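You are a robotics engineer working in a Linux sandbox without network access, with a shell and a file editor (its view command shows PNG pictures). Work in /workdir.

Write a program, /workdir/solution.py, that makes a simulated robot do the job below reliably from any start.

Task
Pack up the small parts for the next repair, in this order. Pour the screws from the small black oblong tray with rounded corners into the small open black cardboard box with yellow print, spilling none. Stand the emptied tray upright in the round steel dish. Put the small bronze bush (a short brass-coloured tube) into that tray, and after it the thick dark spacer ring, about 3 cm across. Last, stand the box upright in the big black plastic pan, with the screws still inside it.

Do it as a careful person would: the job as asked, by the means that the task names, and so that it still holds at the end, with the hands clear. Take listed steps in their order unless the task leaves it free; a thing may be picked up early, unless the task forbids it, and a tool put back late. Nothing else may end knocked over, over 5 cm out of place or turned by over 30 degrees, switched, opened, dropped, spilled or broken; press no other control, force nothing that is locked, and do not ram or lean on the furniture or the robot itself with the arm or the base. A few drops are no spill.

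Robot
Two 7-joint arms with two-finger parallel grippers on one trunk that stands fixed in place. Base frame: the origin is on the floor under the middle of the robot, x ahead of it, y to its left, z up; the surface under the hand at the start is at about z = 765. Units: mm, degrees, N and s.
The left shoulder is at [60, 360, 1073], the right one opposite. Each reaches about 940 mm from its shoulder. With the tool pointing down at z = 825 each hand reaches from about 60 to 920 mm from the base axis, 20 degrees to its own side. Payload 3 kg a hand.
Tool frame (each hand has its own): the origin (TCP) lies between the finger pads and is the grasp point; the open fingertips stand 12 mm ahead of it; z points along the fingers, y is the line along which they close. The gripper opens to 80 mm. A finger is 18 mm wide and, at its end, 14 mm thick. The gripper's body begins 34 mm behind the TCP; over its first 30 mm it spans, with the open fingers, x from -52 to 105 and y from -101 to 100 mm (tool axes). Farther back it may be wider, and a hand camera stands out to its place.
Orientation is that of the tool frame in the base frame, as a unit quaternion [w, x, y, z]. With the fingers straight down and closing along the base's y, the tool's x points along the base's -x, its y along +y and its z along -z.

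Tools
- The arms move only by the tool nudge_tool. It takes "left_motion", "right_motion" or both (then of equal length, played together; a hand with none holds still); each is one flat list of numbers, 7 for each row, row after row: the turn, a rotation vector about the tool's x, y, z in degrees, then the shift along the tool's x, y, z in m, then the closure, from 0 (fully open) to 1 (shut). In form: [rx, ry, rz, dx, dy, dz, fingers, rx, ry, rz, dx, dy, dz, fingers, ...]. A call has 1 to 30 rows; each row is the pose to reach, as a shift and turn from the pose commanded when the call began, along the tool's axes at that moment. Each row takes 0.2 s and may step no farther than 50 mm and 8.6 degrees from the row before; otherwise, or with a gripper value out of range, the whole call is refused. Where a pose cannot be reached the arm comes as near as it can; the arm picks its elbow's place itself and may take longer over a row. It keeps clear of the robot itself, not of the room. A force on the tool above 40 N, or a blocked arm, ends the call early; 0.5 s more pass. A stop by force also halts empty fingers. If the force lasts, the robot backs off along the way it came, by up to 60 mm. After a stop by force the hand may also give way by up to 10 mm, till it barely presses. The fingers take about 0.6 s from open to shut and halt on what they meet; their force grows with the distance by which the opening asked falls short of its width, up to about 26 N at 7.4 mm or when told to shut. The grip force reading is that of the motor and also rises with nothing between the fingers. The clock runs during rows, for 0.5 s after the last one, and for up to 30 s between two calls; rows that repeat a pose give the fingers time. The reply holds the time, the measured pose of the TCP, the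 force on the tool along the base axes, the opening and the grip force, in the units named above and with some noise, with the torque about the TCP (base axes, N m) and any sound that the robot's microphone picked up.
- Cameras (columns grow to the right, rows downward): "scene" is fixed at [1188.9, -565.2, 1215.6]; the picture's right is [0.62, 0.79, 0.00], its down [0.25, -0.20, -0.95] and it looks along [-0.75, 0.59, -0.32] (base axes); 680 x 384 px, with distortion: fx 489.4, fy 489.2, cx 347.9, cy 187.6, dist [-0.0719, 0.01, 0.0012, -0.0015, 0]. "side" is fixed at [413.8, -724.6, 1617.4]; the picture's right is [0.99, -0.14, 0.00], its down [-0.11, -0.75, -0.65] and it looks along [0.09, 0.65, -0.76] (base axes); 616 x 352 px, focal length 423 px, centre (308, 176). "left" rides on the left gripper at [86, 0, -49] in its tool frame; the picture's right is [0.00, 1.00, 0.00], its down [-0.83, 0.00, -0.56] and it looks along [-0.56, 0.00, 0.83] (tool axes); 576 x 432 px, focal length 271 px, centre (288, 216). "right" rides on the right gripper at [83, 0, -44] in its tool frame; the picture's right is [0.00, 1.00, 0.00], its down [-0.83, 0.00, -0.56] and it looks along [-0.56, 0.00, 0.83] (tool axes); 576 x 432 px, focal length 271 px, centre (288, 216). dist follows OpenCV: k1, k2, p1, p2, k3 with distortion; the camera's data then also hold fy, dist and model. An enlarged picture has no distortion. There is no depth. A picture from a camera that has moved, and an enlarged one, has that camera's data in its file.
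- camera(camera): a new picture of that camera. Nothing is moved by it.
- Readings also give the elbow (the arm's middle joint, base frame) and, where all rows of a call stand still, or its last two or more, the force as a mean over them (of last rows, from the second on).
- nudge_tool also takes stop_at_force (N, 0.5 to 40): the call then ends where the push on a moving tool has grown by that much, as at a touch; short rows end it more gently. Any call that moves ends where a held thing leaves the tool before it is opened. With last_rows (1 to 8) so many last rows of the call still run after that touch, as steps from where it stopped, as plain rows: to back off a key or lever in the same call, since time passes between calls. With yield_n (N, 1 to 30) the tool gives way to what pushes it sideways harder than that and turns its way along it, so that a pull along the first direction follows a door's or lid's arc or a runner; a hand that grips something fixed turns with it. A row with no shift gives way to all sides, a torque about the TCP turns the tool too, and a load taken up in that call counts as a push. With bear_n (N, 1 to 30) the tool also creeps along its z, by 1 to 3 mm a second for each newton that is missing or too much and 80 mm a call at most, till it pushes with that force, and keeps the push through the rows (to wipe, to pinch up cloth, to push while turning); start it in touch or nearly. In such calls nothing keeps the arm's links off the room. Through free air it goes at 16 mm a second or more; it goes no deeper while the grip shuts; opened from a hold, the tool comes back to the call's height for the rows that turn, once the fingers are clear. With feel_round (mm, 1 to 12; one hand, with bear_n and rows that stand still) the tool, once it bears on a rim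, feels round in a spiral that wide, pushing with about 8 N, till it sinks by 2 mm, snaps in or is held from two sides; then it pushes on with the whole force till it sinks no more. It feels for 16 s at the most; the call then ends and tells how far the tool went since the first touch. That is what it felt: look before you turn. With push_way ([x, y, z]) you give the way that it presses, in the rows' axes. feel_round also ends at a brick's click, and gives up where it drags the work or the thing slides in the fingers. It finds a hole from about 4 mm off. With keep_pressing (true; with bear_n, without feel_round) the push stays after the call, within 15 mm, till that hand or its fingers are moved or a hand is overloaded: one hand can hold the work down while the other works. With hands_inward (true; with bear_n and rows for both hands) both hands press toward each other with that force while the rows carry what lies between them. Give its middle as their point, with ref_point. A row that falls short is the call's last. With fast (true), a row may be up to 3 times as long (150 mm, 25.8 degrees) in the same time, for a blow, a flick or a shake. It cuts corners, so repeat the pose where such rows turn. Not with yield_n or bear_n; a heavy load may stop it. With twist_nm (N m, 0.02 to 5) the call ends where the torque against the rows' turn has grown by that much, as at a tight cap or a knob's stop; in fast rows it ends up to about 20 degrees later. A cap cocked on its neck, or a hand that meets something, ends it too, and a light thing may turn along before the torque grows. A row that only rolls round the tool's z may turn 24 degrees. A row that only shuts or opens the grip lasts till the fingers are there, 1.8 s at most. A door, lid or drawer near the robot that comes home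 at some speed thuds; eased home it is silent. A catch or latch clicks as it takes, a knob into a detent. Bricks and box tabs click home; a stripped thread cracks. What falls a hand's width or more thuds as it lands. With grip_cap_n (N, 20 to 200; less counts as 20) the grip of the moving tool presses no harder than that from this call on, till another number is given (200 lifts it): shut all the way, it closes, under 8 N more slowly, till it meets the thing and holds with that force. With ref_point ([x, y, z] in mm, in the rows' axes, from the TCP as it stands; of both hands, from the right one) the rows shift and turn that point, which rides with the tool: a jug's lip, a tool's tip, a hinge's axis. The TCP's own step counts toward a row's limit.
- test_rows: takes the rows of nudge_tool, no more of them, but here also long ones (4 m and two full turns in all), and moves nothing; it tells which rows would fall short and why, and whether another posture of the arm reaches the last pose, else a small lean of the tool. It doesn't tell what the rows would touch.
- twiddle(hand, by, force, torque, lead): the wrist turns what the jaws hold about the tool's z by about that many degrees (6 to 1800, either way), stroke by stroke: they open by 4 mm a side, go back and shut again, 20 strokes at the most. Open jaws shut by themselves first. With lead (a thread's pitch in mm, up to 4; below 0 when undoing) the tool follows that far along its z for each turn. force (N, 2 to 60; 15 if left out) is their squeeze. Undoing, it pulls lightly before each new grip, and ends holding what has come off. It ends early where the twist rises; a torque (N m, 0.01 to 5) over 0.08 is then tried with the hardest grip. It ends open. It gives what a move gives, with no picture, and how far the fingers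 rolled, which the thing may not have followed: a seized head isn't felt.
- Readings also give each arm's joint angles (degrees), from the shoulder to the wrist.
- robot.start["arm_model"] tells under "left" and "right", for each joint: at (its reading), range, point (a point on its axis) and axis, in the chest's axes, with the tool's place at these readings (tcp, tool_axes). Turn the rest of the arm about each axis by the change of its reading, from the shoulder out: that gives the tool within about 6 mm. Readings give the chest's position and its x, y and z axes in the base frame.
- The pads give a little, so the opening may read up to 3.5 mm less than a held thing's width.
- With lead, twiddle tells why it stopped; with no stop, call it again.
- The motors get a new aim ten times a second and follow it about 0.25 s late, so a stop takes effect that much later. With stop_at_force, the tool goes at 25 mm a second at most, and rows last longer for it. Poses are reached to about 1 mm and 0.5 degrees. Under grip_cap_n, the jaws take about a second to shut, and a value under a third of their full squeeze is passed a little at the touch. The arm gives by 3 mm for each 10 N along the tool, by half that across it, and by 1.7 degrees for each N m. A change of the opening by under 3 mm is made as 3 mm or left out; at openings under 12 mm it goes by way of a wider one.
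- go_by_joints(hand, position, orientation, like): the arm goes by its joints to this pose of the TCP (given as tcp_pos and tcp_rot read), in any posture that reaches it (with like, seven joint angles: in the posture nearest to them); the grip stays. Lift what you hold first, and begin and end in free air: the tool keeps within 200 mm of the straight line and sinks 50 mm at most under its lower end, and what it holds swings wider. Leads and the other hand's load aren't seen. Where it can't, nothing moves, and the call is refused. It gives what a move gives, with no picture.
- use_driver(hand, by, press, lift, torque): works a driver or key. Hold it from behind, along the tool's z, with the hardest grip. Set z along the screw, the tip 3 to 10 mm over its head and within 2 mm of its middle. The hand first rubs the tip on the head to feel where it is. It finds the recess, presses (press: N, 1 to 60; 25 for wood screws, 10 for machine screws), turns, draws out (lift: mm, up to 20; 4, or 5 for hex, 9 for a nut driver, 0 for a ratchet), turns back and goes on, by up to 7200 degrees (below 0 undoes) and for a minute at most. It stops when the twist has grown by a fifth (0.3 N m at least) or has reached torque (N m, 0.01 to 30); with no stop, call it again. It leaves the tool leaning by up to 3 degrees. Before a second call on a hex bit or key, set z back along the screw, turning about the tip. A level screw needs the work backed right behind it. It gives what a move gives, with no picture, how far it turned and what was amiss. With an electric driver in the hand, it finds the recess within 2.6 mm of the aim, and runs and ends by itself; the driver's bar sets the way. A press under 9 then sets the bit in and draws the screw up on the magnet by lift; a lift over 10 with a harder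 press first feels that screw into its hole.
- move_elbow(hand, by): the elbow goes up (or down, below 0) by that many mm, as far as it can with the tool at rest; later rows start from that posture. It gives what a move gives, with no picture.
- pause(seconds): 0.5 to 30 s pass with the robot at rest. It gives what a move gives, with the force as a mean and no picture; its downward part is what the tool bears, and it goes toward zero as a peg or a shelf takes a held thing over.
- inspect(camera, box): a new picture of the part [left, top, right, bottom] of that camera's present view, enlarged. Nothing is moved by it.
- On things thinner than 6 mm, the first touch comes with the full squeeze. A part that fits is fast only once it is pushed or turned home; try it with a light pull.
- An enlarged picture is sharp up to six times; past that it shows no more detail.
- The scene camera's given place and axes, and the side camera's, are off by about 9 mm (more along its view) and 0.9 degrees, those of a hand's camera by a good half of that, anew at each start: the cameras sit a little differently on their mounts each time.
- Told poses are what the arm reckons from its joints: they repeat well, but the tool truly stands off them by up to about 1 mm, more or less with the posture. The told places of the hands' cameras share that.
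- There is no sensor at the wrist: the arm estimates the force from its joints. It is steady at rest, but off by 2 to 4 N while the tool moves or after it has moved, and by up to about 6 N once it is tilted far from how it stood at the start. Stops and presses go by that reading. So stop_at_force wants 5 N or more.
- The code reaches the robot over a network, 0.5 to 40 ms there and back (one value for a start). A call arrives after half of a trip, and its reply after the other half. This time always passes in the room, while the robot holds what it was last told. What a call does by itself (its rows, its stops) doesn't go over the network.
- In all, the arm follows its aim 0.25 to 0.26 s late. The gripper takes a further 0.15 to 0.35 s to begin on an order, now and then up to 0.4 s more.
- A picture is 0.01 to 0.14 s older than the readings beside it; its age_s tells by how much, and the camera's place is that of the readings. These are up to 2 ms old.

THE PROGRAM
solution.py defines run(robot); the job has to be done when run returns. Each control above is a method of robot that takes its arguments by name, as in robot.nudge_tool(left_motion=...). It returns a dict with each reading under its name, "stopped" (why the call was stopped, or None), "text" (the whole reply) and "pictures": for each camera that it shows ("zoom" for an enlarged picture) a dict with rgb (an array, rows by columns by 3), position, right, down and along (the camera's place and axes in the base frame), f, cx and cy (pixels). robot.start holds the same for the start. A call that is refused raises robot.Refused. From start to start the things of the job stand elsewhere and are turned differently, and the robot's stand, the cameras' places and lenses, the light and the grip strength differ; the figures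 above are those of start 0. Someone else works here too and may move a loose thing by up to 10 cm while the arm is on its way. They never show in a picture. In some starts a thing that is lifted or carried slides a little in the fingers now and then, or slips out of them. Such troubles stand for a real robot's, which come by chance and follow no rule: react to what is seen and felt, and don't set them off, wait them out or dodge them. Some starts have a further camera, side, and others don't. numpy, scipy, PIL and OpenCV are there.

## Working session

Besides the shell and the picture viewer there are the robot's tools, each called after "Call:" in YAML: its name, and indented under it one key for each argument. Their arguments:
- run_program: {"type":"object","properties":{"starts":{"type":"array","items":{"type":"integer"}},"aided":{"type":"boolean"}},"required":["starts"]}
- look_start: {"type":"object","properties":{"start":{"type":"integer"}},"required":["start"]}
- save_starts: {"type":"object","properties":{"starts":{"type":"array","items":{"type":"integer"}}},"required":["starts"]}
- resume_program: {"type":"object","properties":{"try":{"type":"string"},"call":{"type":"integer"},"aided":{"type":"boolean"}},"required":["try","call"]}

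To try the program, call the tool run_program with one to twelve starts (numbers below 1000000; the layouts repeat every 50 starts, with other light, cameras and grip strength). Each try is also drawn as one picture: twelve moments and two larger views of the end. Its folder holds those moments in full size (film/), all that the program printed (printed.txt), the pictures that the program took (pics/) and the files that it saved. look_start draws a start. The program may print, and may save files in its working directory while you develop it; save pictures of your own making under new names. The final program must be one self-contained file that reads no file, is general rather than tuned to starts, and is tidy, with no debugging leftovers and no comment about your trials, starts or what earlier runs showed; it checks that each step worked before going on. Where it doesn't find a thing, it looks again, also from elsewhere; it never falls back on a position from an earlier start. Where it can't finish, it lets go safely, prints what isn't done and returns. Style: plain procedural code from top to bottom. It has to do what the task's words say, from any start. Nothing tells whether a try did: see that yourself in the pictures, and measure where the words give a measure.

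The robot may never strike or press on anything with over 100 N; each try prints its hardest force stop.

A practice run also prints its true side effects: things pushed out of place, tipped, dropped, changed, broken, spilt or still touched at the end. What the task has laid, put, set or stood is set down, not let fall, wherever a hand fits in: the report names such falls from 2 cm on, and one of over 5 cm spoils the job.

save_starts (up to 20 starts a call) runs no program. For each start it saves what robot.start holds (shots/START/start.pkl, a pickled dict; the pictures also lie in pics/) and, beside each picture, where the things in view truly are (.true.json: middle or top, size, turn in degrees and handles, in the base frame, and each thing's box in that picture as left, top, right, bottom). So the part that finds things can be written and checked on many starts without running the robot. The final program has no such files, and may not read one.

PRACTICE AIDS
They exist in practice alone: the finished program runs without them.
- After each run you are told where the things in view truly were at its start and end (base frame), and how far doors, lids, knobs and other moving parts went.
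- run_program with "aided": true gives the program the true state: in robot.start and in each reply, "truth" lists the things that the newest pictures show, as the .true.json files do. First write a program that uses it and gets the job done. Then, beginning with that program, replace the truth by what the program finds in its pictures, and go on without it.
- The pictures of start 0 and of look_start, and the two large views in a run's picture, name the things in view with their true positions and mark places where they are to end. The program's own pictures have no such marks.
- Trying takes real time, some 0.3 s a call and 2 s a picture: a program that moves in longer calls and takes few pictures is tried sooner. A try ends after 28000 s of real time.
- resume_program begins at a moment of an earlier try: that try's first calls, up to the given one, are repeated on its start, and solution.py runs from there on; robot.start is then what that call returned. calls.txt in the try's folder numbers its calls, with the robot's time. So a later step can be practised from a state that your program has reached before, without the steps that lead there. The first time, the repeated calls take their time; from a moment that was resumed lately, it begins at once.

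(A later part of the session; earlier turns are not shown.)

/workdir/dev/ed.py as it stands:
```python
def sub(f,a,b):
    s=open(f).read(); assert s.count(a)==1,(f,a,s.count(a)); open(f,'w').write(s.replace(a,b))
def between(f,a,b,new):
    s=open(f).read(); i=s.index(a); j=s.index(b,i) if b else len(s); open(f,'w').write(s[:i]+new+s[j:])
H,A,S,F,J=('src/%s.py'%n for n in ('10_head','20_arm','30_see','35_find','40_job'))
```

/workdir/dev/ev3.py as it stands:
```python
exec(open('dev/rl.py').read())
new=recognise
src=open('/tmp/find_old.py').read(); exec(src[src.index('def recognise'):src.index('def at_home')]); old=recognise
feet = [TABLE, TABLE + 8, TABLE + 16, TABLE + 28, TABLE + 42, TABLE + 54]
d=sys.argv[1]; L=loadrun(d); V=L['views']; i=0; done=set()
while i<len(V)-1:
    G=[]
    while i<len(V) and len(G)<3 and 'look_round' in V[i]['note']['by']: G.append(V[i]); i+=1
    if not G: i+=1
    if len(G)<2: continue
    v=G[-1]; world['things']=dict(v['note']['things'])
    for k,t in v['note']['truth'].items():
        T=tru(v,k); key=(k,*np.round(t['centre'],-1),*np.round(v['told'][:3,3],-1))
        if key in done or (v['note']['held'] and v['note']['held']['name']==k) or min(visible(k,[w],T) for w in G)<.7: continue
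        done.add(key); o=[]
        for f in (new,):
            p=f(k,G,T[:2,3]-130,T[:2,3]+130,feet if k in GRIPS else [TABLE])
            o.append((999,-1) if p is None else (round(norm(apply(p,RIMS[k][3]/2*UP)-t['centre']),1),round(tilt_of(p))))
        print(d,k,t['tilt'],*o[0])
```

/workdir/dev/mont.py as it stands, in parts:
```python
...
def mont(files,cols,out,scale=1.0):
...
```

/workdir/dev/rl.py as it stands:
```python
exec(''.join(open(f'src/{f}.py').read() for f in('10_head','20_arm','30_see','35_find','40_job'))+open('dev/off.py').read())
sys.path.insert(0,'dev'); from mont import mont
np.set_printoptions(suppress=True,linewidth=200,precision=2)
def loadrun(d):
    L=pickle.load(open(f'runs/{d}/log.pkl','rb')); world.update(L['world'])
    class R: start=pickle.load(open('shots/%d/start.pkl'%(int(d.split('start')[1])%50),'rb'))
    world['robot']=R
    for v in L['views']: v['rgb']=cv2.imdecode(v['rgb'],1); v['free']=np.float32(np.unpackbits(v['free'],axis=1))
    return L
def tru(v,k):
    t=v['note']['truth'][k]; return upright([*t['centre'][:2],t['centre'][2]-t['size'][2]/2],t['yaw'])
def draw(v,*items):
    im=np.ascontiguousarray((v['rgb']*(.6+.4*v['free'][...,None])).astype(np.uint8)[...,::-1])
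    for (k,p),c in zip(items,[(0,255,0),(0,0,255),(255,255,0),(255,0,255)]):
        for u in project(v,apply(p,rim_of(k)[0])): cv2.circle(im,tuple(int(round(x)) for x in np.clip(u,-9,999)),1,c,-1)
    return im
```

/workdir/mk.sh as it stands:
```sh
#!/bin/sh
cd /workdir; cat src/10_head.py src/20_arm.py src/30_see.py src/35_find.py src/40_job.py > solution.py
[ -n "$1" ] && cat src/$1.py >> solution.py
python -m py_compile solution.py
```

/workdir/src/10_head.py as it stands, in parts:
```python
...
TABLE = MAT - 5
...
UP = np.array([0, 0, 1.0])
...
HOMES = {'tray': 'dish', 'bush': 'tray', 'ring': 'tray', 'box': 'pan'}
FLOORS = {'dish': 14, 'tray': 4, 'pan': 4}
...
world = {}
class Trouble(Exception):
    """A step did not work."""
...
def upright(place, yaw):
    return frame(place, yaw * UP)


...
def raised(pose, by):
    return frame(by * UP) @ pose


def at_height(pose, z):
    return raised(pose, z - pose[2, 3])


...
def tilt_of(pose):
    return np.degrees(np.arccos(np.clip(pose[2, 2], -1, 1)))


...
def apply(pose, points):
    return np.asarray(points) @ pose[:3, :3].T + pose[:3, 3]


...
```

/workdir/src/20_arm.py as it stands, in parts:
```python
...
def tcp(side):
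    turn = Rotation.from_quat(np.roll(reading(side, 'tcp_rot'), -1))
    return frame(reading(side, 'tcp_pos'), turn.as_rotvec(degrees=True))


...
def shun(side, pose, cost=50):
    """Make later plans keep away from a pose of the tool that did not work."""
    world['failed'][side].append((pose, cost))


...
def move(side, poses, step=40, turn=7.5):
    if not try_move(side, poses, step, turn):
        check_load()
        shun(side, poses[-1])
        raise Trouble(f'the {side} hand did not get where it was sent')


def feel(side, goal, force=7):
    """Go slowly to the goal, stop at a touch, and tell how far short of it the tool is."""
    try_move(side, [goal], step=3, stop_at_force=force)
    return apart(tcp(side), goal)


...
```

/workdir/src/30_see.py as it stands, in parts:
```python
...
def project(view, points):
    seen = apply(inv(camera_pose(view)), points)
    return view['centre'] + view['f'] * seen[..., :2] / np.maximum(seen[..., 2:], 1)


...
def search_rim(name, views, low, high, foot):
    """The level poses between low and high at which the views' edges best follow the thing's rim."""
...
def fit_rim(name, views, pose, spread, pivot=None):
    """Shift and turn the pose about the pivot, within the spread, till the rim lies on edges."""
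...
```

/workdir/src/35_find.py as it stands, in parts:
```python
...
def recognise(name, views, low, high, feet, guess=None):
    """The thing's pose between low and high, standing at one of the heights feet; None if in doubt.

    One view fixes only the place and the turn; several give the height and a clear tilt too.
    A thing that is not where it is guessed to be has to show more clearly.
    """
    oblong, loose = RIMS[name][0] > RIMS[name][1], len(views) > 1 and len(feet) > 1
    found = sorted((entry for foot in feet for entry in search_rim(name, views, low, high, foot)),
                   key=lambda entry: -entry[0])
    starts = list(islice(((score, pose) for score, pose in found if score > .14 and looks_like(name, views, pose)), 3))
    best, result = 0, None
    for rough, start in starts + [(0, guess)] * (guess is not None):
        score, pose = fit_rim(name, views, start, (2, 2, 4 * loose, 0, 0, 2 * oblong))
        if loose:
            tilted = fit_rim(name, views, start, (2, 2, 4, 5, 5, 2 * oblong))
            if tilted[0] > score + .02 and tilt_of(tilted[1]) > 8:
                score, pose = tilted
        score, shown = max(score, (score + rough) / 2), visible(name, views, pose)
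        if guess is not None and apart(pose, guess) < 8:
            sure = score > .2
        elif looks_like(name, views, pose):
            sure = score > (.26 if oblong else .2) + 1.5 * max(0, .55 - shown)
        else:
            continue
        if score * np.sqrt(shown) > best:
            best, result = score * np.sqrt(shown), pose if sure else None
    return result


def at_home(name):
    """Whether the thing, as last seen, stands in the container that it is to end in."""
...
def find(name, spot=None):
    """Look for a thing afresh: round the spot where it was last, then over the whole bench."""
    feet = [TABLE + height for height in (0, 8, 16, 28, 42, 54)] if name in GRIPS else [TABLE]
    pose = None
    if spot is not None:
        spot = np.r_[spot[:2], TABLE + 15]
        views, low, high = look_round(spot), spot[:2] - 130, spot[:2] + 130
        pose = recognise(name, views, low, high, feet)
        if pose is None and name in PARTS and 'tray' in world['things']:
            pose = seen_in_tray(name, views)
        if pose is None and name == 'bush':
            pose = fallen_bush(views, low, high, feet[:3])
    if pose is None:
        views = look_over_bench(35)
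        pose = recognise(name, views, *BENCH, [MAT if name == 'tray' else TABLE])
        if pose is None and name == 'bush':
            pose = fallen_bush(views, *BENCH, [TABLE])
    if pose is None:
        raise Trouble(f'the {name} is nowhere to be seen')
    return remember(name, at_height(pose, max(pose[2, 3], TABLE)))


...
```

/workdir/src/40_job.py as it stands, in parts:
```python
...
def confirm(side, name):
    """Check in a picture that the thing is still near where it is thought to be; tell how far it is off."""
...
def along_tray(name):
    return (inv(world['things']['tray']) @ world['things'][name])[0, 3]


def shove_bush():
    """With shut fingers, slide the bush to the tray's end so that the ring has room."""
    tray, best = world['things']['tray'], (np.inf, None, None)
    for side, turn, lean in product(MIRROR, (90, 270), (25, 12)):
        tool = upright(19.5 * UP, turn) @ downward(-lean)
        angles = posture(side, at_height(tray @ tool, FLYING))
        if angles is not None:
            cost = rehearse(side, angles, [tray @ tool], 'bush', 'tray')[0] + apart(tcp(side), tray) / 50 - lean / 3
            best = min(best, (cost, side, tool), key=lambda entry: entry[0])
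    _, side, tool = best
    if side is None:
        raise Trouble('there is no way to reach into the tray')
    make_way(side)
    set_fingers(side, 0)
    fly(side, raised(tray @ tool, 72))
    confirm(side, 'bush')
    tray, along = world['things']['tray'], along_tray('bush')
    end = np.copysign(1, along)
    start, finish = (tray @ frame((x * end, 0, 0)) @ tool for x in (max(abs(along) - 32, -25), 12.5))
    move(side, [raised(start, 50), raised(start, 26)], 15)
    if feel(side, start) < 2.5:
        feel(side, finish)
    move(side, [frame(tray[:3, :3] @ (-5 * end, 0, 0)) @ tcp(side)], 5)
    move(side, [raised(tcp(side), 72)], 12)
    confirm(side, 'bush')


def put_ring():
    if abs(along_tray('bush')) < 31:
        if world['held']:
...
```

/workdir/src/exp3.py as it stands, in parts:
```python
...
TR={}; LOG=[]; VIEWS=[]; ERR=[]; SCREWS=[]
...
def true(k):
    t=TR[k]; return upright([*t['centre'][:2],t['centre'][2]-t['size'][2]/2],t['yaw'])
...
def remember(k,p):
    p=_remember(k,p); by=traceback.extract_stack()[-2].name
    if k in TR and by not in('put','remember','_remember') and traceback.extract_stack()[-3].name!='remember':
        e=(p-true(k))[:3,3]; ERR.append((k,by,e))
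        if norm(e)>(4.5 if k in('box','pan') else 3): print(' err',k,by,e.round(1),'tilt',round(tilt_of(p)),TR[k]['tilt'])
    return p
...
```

View /tmp/b.png

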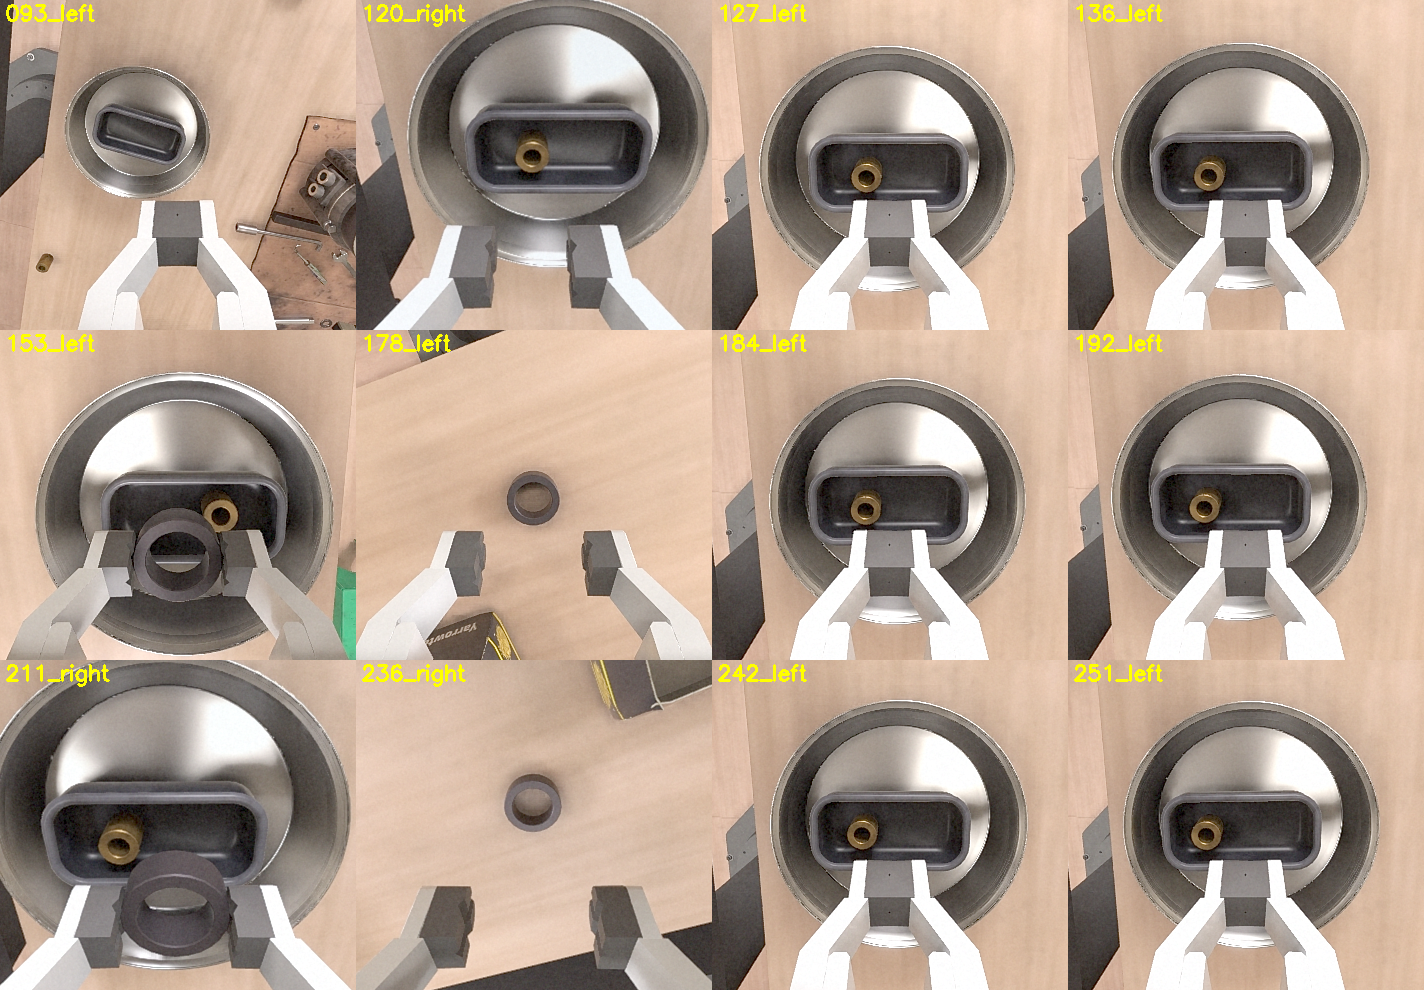

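```bash
cd /workdir && python - <<'E'
exec(open('dev/ed.py').read())
sub(F,"""    return remember(name, at_height(pose, max(pose[2, 3], TABLE)))""","""    pose = remember(name, at_height(pose, max(pose[2, 3], TABLE)))
    if at_home(name):
        pose = remember(name, at_height(pose, world['things'][HOMES[name]][2, 3] + FLOORS[HOMES[name]]))
    return pose""")
sub(J,"""    if feel(side, start) < 2.5:
        feel(side, finish)
""","""    if feel(side, raised(start, -4)) < 9:
        move(side, [raised(tcp(side), 2.5)])
        feel(side, at_height(finish, tcp(side)[2, 3]))
""")
sub(J,"""    move(side, [raised(tcp(side), 72)], 12)
    confirm(side, 'bush')
""","""    move(side, [raised(tcp(side), 72)], 12)
    confirm(side, 'bush')
    if abs(along_tray('bush')) < 29:
        shun(side, tray @ tool, 15)
        raise Trouble("the bush is still in the ring's way")
""")
sub(J,'''"""With shut fingers, slide the bush to the tray's end so that the ring has room."""''','''"""With shut fingers just off the tray's floor, slide the bush to the end so that the ring has room."""''')
E
cat >> src/exp3.py <<'E'
_shove=shove_bush
def shove_bush():
    n=len(LOG)
    try: _shove()
    finally:
        zs=[round(min(g[2][2,3],g[3][2,3])-778,1) for g in LOG[n:] if min(g[2][2,3],g[3][2,3])<800]
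        print(' shove z',zs,'along',round(along_tray('bush')),apply(inv(true('tray')),TR['bush']['centre']).round(),TR['bush']['tilt'])
E
./mk.sh exp3
```

```text
(no output)
```

Call:
run_program:
  starts: [144,146,149,164]
  aided: true

```text
start 144: the program ran to its end; ended at 444 s after 247 calls; force stops 0; side effects: none; picture: runs/033_start144/film.png
truly, at the start (base frame, mm): screw tray middle [850.0, 24.0, 776.0], turned -28.0 degrees; box of wood screws middle [267.0, -175.0, 786.0], turned -79.0 degrees; screw middle [838.0, 22.0, 772.0], turned -4.0 degrees; screw middle [858.0, 30.0, 772.0], turned 146.0 degrees; screw middle [874.0, 9.0, 772.0], turned 46.0 degrees; steel parts dish middle [298.0, 91.0, 781.0], turned -6.0 degrees; bronze bush middle [311.0, -54.0, 769.0], turned -5.0 degrees; spacer ring middle [385.0, 374.0, 766.0], turned 19.0 degrees; drain pan middle [312.0, -496.0, 789.0], turned -88.0 degrees; compressor shaft middle [576.0, 254.0, 878.0], turned to -0.0 degrees (shut 0.0, open 360.0); compressor middle [580.0, 261.0, 820.0], turned -90.0 degrees; cold chisel middle [629.0, 184.0, 770.0], turned 1.0 degrees; short socket middle [715.0, 161.0, 776.0], turned 5.0 degrees; 8 mm spanner middle [661.0, 124.0, 767.0], turned 147.0 degrees; hook pick middle [597.0, 119.0, 769.0], turned -32.0 degrees; socket wrench middle [534.0, 150.0, 768.0], turned 4.0 degrees
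truly, at the end (base frame, mm): screw tray middle [296.0, 92.0, 785.0], turned -40.0 degrees; box of wood screws middle [312.0, -496.0, 790.0], turned -73.0 degrees; screw middle [290.0, -481.0, 774.0], turned 74.0 degrees; screw middle [293.0, -491.0, 770.0], turned -143.0 degrees; screw middle [291.0, -513.0, 770.0], turned -157.0 degrees; screw middle [288.0, -503.0, 770.0], turned -143.0 degrees; steel parts dish middle [298.0, 91.0, 781.0], turned -6.0 degrees; bronze bush middle [323.0, 70.0, 787.0], turned 84.0 degrees; spacer ring middle [288.0, 98.0, 784.0], turned 109.0 degrees; drain pan middle [312.0, -496.0, 789.0], turned -88.0 degrees
truly, parts that move: compressor shaft turns from 0 (shut) to 360 (open) degrees: -0 at the start, -0 to -0 on the way, -0 at the end; puller left jaw turns from -8 (shut) to 30 (open) degrees: -0 at the start, -0 to -0 on the way, 0 at the end; straight circlip pliers handle turns from 0 (shut) to 32 (open) degrees: 0 at the start, 0 to 0 on the way, 0 at the end; long nose pliers handle turns from 0 (shut) to 32 (open) degrees: 0 at the start, 0 to 0 on the way, 0 at the end; puller tip slides from -50 (shut) to 20 (open) mm: -0 at the start, -0 to -0 on the way, -0 at the end; puller right jaw turns from -8 (shut) to 30 (open) degrees: -0 at the start, -0 to -0 on the way, 0 at the end; puller screw turns from 0 (shut) to 360 (open) degrees: -0 at the start, -0 to -0 on the way, -0 at the end
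box left 39 ;  err box locate [-9.3 -0.1  0. ] tilt 0 0
 MOVED box [ 66 -19   0] -2.0 80.2 nudge_tool (77, 80)
Trouble: the box has been moved.
box left 37 ; tray right 34 ;  STOP stopped in row 4 (right hand): the held thing left the tool; the comma 138.6 tray
Trouble: the tray has slipped out of the fingers.
 dropped tray [828.0, 40.0, 784.0] 21 tcp [810.  21. 856.]
 err tray find [ 1.4 -2.7 -3.7] tilt 10 21
tray right 34 ;  err tray locate [-0.7  0.6 -3.7] tilt 0 21
 err tray locate [-0.7  1.1 -3.7] tilt 0 21
bush right 17 ;  shove z [np.float64(13.5), np.float64(13.5), np.float64(15.6), np.float64(15.9), np.float64(16.0)] along 34 [34.  1. 13.] 0
ring right 16 ; box right 73 ;  STOP stopped in row 4 (right hand): the held thing left the tool; the comma 335.4 box
Trouble: the box has slipped out of the fingers.
 dropped box [459.0, -82.0, 786.0] 0 tcp [459. -82. 855.]
box right 73 ;  STOP stopped in row 4 (right hand): the held thing left the tool; the comma 382.1 box
Trouble: the box has slipped out of the fingers.
 dropped box [461.0, -85.0, 786.0] 0 tcp [462. -84. 864.]
box right 72 ; The job is done.
END (-2, 1, 25, 0) (35, 1, 13, 0) (-10, -1, 10, 0) (0, 0, 30, 0)

start 146: the program ran to its end; ended at 343 s after 197 calls; force stops 0; side effects: none; picture: runs/033_start146/film.png
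truly, at the start (base frame, mm): screw tray middle [850.0, 24.0, 776.0], turned -28.0 degrees; box of wood screws middle [321.0, -131.0, 786.0], turned 157.0 degrees; steel parts dish middle [303.0, 158.0, 781.0], turned -120.0 degrees; bronze bush middle [456.0, -8.0, 769.0], turned -128.0 degrees; spacer ring middle [361.0, 373.0, 766.0], turned 172.0 degrees; drain pan middle [341.0, -433.0, 789.0], turned -149.0 degrees; compressor shaft middle [576.0, 254.0, 878.0], turned to -0.0 degrees (shut 0.0, open 360.0); compressor middle [580.0, 261.0, 820.0], turned -90.0 degrees; screwdriver middle [670.0, -151.0, 778.0], turned 17.0 degrees; cold chisel middle [629.0, 183.0, 770.0], turned 1.0 degrees; socket wrench middle [534.0, 150.0, 768.0], turned 4.0 degrees; short socket middle [715.0, 161.0, 776.0], turned 5.0 degrees; clutch plate middle [744.0, 286.0, 775.0], turned -80.0 degrees; 8 mm spanner middle [661.0, 124.0, 767.0], turned 147.0 degrees; hook pick middle [597.0, 119.0, 769.0], turned -32.0 degrees; long nose pliers handle middle [682.0, -178.0, 770.0], turned to 0.0 degrees (shut 0.0, open 32.0)
truly, at the end (base frame, mm): screw tray middle [301.0, 157.0, 785.0], turned 0.0 degrees; box of wood screws middle [359.0, -422.0, 790.0], turned -149.0 degrees; steel parts dish middle [303.0, 158.0, 781.0], turned -120.0 degrees; bronze bush middle [335.0, 158.0, 787.0], turned -122.0 degrees; spacer ring middle [291.0, 159.0, 784.0], turned -76.0 degrees; drain pan middle [341.0, -433.0, 789.0], turned -149.0 degrees
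truly, parts that move: compressor shaft turns from 0 (shut) to 360 (open) degrees: -0 at the start, -0 to -0 on the way, -0 at the end; long nose pliers handle turns from 0 (shut) to 32 (open) degrees: 0 at the start, 0 to 0 on the way, 0 at the end; puller left jaw turns from -8 (shut) to 30 (open) degrees: -0 at the start, -0 to -0 on the way, -0 at the end; straight circlip pliers handle turns from 0 (shut) to 32 (open) degrees: 0 at the start, 0 to 0 on the way, 0 at the end; puller tip slides from -50 (shut) to 20 (open) mm: -0 at the start, -0 to -0 on the way, 0 at the end; puller right jaw turns from -8 (shut) to 30 (open) degrees: -0 at the start, -0 to -0 on the way, -0 at the end; puller screw turns from 0 (shut) to 360 (open) degrees: -0 at the start, -0 to -0 on the way, 0 at the end; second case latch turns from 0 (shut) to 100 (open) degrees: -0 at the start, -0 to -0 on the way, -0 at the end
box left 36 ;  STOP stopped in row 1 (left hand): the held thing left the tool; the comman 89.0 box
Trouble: the box has slipped out of the fingers.
 dropped box [321.0, -129.0, 786.0] 0 tcp [ 321. -130.  864.]
box left 36 ;  STOP stopped in row 15 (left hand): the held thing left the tool; the comma 132.3 box
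Trouble: the box has slipped out of the fingers.
 dropped box [460.0, -101.0, 786.0] 0 tcp [ 460. -100.  841.]
tray right 33 ; bush right 15 ;  shove z [np.float64(13.8), np.float64(14.6), np.float64(14.9), np.float64(14.7)] along 33 [32.  1. 13.] 0
ring right 15 ; box right 44 ; The job is done.
END (2, -1, 25, 0) (34, 1, 13, 0) (-10, 2, 10, 0) (-21, 0, 30, 0)

start 149: the program ran to its end; ended at 315 s after 178 calls; force stops 0; side effects: none; picture: runs/033_start149/film.png
truly, at the start (base frame, mm): screw tray middle [900.0, 124.0, 776.0], turned -28.0 degrees; box of wood screws middle [487.0, -48.0, 786.0], turned 3.0 degrees; screw middle [888.0, 122.0, 772.0], turned -4.0 degrees; screw middle [924.0, 109.0, 772.0], turned 46.0 degrees; steel parts dish middle [361.0, 354.0, 781.0], turned -129.0 degrees; bronze bush middle [280.0, 108.0, 769.0], turned 125.0 degrees; spacer ring middle [465.0, 549.0, 766.0], turned 47.0 degrees; drain pan middle [508.0, -382.0, 789.0], turned 32.0 degrees; compressor shaft middle [626.0, 354.0, 878.0], turned to -0.0 degrees (shut 0.0, open 360.0); screwdriver middle [720.0, -51.0, 778.0], turned 17.0 degrees; compressor middle [630.0, 361.0, 820.0], turned -90.0 degrees; long nose pliers handle middle [732.0, -78.0, 770.0], turned to 0.0 degrees (shut 0.0, open 32.0); long nose pliers middle [745.0, -91.0, 770.0], turned 14.0 degrees; deep socket middle [692.0, 56.0, 773.0], turned -129.0 degrees; extension bar middle [664.0, 94.0, 770.0], turned -164.0 degrees; socket wrench middle [584.0, 250.0, 768.0], turned 4.0 degrees
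truly, at the end (base frame, mm): screw tray middle [358.0, 358.0, 785.0], turned 138.0 degrees; box of wood screws middle [508.0, -382.0, 790.0], turned 32.0 degrees; screw middle [507.0, -389.0, 774.0], turned -123.0 degrees; screw middle [507.0, -353.0, 770.0], turned -128.0 degrees; screw middle [493.0, -368.0, 770.0], turned 131.0 degrees; screw middle [505.0, -369.0, 770.0], turned 113.0 degrees; steel parts dish middle [360.0, 355.0, 781.0], turned -129.0 degrees; bronze bush middle [331.0, 379.0, 787.0], turned 169.0 degrees; spacer ring middle [366.0, 352.0, 784.0], turned -5.0 degrees; drain pan middle [508.0, -382.0, 789.0], turned 32.0 degrees
truly, parts that move: compressor shaft turns from 0 (shut) to 360 (open) degrees: -0 at the start, -0 to -0 on the way, -0 at the end; long nose pliers handle turns from 0 (shut) to 32 (open) degrees: 0 at the start, 0 to 0 on the way, 0 at the end; puller tip slides from -50 (shut) to 20 (open) mm: -0 at the start, -0 to -0 on the way, -0 at the end; puller left jaw turns from -8 (shut) to 30 (open) degrees: -0 at the start, -0 to -0 on the way, -0 at the end; puller right jaw turns from -8 (shut) to 30 (open) degrees: -0 at the start, -0 to -0 on the way, -0 at the end; puller screw turns from 0 (shut) to 360 (open) degrees: -0 at the start, -0 to -0 on the way, -0 at the end; pulley bearing turns from 0 (shut) to 360 (open) degrees: -0 at the start, -0 to -0 on the way, -0 at the end; straight circlip pliers handle turns from 0 (shut) to 32 (open) degrees: 0 at the start, 0 to 0 on the way, 0 at the end
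tray left 203 ; bush right 14 ;  shove z [np.float64(13.7), np.float64(13.7), np.float64(13.6), np.float64(13.9)] along -25 [26.  1. 13.] 0
Trouble: the bush is still in the ring's way.
 shove z [np.float64(14.7), np.float64(14.8), np.float64(14.8), np.float64(14.8), np.float64(14.8)] along -26 [26.  1. 13.] 0
Trouble: the bush is still in the ring's way.
 shove z [np.float64(13.8), np.float64(13.9), np.float64(14.1), np.float64(14.2)] along -32 [33.  1. 13.] 0
ring left 38 ; box right 18 ; The job is done.
END (-1, -3, 25, 0) (34, 2, 13, 0) (-10, -1, 10, 0) (0, 0, 30, 0)

start 164: the program ran to its end; ended at 335 s after 190 calls; force stops 0; side effects: none; picture: runs/033_start164/film.png
truly, at the start (base frame, mm): screw tray middle [900.0, -26.0, 776.0], turned -28.0 degrees; box of wood screws middle [306.0, -164.0, 786.0], turned 24.0 degrees; screw middle [888.0, -28.0, 772.0], turned -4.0 degrees; screw middle [924.0, -41.0, 772.0], turned 46.0 degrees; steel parts dish middle [418.0, 250.0, 781.0], turned 169.0 degrees; bronze bush middle [423.0, -45.0, 769.0], turned 143.0 degrees; spacer ring middle [279.0, 226.0, 766.0], turned 99.0 degrees; drain pan middle [425.0, -488.0, 789.0], turned -8.0 degrees; compressor shaft middle [626.0, 204.0, 878.0], turned to -0.0 degrees (shut 0.0, open 360.0); compressor middle [630.0, 211.0, 820.0], turned -90.0 degrees; socket wrench middle [584.0, 100.0, 768.0], turned 4.0 degrees; cold chisel middle [679.0, 134.0, 770.0], turned 1.0 degrees; hook pick middle [647.0, 69.0, 769.0], turned -32.0 degrees; 8 mm spanner middle [711.0, 74.0, 767.0], turned 147.0 degrees; short socket middle [765.0, 111.0, 776.0], turned 5.0 degrees
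truly, at the end (base frame, mm): screw tray middle [419.0, 246.0, 785.0], turned 80.0 degrees; box of wood screws middle [424.0, -487.0, 790.0], turned -8.0 degrees; screw middle [407.0, -469.0, 774.0], turned -122.0 degrees; screw middle [454.0, -466.0, 770.0], turned 81.0 degrees; screw middle [424.0, -493.0, 770.0], turned -56.0 degrees; screw middle [445.0, -470.0, 770.0], turned 97.0 degrees; steel parts dish middle [418.0, 250.0, 781.0], turned 169.0 degrees; bronze bush middle [413.0, 212.0, 787.0], turned 114.0 degrees; spacer ring middle [418.0, 257.0, 784.0], turned 69.0 degrees; drain pan middle [425.0, -488.0, 789.0], turned -8.0 degrees
truly, parts that move: compressor shaft turns from 0 (shut) to 360 (open) degrees: -0 at the start, -0 to -0 on the way, -0 at the end; long nose pliers handle turns from 0 (shut) to 32 (open) degrees: 0 at the start, 0 to 0 on the way, 0 at the end; puller tip slides from -50 (shut) to 20 (open) mm: -0 at the start, -0 to -0 on the way, 0 at the end; puller right jaw turns from -8 (shut) to 30 (open) degrees: -0 at the start, -0 to 0.1 on the way, 0 at the end; puller left jaw turns from -8 (shut) to 30 (open) degrees: -0 at the start, -0.4 to 0.1 on the way, -0.4 at the end; puller screw turns from 0 (shut) to 360 (open) degrees: -0 at the start, -0 to -0 on the way, 0 at the end; straight circlip pliers handle turns from 0 (shut) to 32 (open) degrees: 0 at the start, 0 to 0 on the way, 0 at the end
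box left 47 ; tray left 45 ; bush right 14 ;  shove z [np.float64(13.5), np.float64(13.3), np.float64(13.9), np.float64(13.6)] along 28 [-27.  -1.  13.] 0
Trouble: the bush is still in the ring's way.
 shove z [np.float64(13.5), np.float64(13.7), np.float64(15.5), np.float64(16.2), np.float64(15.9)] along 33 [-32.  -1.  13.] 0
ring right 14 ;  err tray locate [-2.   2.3  0. ] tilt 0 0
box right 17 ; The job is done.
END (-2, 4, 25, 0) (-35, 0, 13, 0) (11, 3, 10, 0) (-1, 1, 30, 0)
```

```bash
cd /workdir && python - <<'E'
exec(open('dev/ed.py').read())
sub(J,"""    if feel(side, raised(start, -4)) < 9:
        move(side, [raised(tcp(side), 2.5)])
        feel(side, at_height(finish, tcp(side)[2, 3]))
""","""    if feel(side, start) < 2.5:
        feel(side, finish)
""")
sub(J,"tool = upright(19.5 * UP, turn)","tool = upright(21.5 * UP, turn)")
sub(J,'''"""With shut fingers just off the tray's floor, slide the bush to the end so that the ring has room."""''','''"""With shut fingers, slide the bush to the tray's end so that the ring has room."""''')
sub('src/exp3.py',"zs=[round(min(g[2][2,3],g[3][2,3])-778,1)","zs=[round(float(min(g[2][2,3],g[3][2,3]))-778,1)")
sub('src/exp3.py',"        print(' shove z'","        if abs(along_tray('bush'))<32: print(' shove z'")
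E
cat > /tmp/t.py <<'E'
exec(open('dev/rl.py').read())
L=loadrun('033_start144'); V=[v for v in L['views'] if 'look_round' in v['note']['by'] and 138<v['note']['clock']<200][:3]
P=[v for v in L['views'] if 'pick' in v['note']['by'] and 140<v['note']['clock']<200]
world['things']=dict(V[0]['note']['things']); t=V[0]['note']['truth']['tray']; print(t); c=np.array(t['centre'])
feet=[TABLE + h for h in (0, 8, 16, 28, 42, 54)]
p=recognise('tray',V,c[:2]-130,c[:2]+130,feet); print(apply(p,11*UP)-c,tilt_of(p))
found=sorted((e for f in feet for e in search_rim('tray',V,c[:2]-130,c[:2]+130,f)),key=lambda e:-e[0])[:3]
for s,q in found:
    o=[]
    for sp in ((2,2,4,0,0,2),(2,2,4,5,5,2),(3,3,5,10,10,3),(4,4,6,15,15,4)):
        a,pa=fit_rim('tray',V,q,sp); b,pb=fit_rim('tray',V,pa,(2,2,4,5,5,2)); o.append('%.2f/%d>%.2f/%d'%(a,tilt_of(pa),b,tilt_of(pb)))
    print(round(s,2),q[:3,3],o,apply(pb,11*UP)-c)
    if q is found[0][1]: best=pb
ims=[]
for v in V+P[-1:]:
    im=draw(v,('tray',best),('tray',p)); k=project(v,c).astype(int); r=70 if v in V[:0] or v['told'][2,3]>1000 else 130
    ims.append(cv2.resize(np.uint8(255*(cv2.copyMakeBorder(im,r,r,r,r,0)[k[1]:k[1]+2*r,k[0]:k[0]+2*r]/255.)**.7),(380,380)))
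mont(ims,4,'/tmp/b.png')
E
python /tmp/t.py
```

```text
{'name': 'screw tray', 'centre': [828.0, 40.0, 784.0], 'size': [94.0, 46.0, 22.0], 'yaw': -22.0, 'tilt': 21, 'foot_top_z': [765.0, 802.0]}
[ 1.33 -0.71 -3.84] 9.376387430144849
0.3 [834.64  38.51 760.  ] ['0.24/0>0.26/5', '0.25/3>0.27/5', '0.27/5>0.28/5', '0.30/10>0.35/16'] [ 1.16 -0.84 -1.69]
0.3 [828.13  40.13 768.  ] ['0.24/0>0.27/4', '0.29/9>0.35/16', '0.36/21>0.39/21', '0.38/21>0.39/21'] [-0.19 -0.57  0.45]
0.29 [865.55 127.97 768.  ] ['0.20/0>0.22/4', '0.22/4>0.23/3', '0.24/3>0.25/3', '0.24/3>0.25/3'] [34.67 87.61 -6.25]
```

View /tmp/b.png

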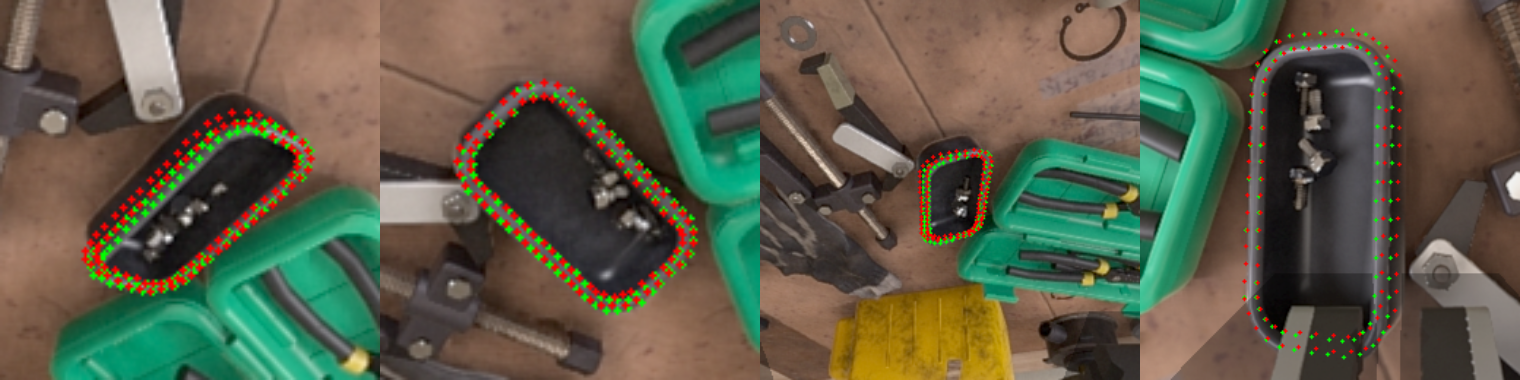

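```bash
cd /workdir && python - <<'E'
exec(open('dev/ed.py').read())
sub(F,"""            tilted = fit_rim(name, views, start, (2, 2, 4, 5, 5, 2 * oblong))
            if tilted[0] > score + .02 and tilt_of(tilted[1]) > 8:
""","""            _, tilted = fit_rim(name, views, start, (4, 4, 6, 15, 15, 4 * oblong))
            tilted_score, tilted = fit_rim(name, views, tilted, (2, 2, 4, 5, 5, 2 * oblong))
            if tilted_score > score + .05 and tilt_of(tilted) > 8:
""")
sub(F,"                score, pose = tilted\n","                score, pose = tilted_score, tilted\n")
E
ls -d runs/0{18,19,20,21,22,23,30,31,33}_start*/log.pkl | cut -d/ -f2 | OMP_NUM_THREADS=1 timeout 570 xargs -P 2 -n1 python dev/ev3.py > /tmp/ev4.txt 2>/tmp/ev3.err; tail -3 /tmp/ev3.err; cat > dev/ev3sum.py <<'E'
import numpy as np
R=[l.split() for l in open('/tmp/ev4.txt')]; print(len(R),R[-1][0])
for k in ('tray','box','dish','pan','bush','ring'):
    A=np.array([[float(x) for x in r[2:]] for r in R if r[1]==k]); g=(A[:,1]<20)&(A[:,0]<3)
    print(k,len(A),'level ones',g.sum(),'err %.2f tilt %.1f'%tuple(A[g,1:].mean(0)),'max',A[g,1:].max(0))
for r in R:
    a=[float(x) for x in r[2:]]
    if a[0]<3 and (a[1]>4.5 or a[2]>=4) or 3<=a[0]<80: print(*r)
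E
python dev/ev3sum.py
```

```text
144 031_start139
tray 37 level ones 36 err 1.51 tilt 0.0 max [3.1 0. ]
box 17 level ones 17 err 2.56 tilt 1.4 max [ 6.8 12. ]
dish 27 level ones 27 err 1.27 tilt 0.0 max [2.6 0. ]
pan 4 level ones 4 err 0.53 tilt 0.0 max [0.8 0. ]
bush 41 level ones 29 err 1.14 tilt 0.0 max [3.5 0. ]
ring 18 level ones 14 err 1.24 tilt 0.0 max [3.2 0. ]
019_start14 box 0 5.0 0
023_start66 ring 33 1.9 33
033_start144 tray 21 0.9 21
033_start146 box 0 6.7 12
033_start146 box 0 6.8 12
```

```bash
cd /workdir && cp src/35_find.py /tmp/keep.py && sed -i 's/^            if tilted_score > score + .05 and tilt_of(tilted) > 8:/            if tilted_score > score + .03 and tilt_of(tilted) > 8 and tilted_score > .27: print("  m", name, round(score,2), round(tilted_score,2), round(tilt_of(tilted)))\n&/' src/35_find.py && for d in 033_start146 033_start144 023_start66 030_start139; do python dev/ev3.py $d | grep -A1 "^  m" | grep -v '^--'; done; cp /tmp/keep.py src/35_find.py
```

```text
  m box 0.3 0.33 12
  m box 0.26 0.33 12
033_start146 box 0 6.7 12
  m box 0.25 0.3 12
033_start146 box 0 6.8 12
  m tray 0.24 0.35 16
  m tray 0.24 0.39 21
  m tray 0.21 0.39 21
033_start144 tray 21 0.9 21
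  m ring 0.23 0.37 33
  m ring 0.21 0.37 31
  m ring 0.14 0.37 33
023_start66 ring 33 1.9 33
  m box 0.3 0.35 11
030_start139 box 0 1.7 0
  m box 0.3 0.35 12
030_start139 box 0 1.0 0
```

```bash
cd /workdir && sed -i 's/if tilted_score > score + .05 and/if tilted_score > score + .1 and/' src/35_find.py && ./mk.sh exp3
```

```text
(no output)
```

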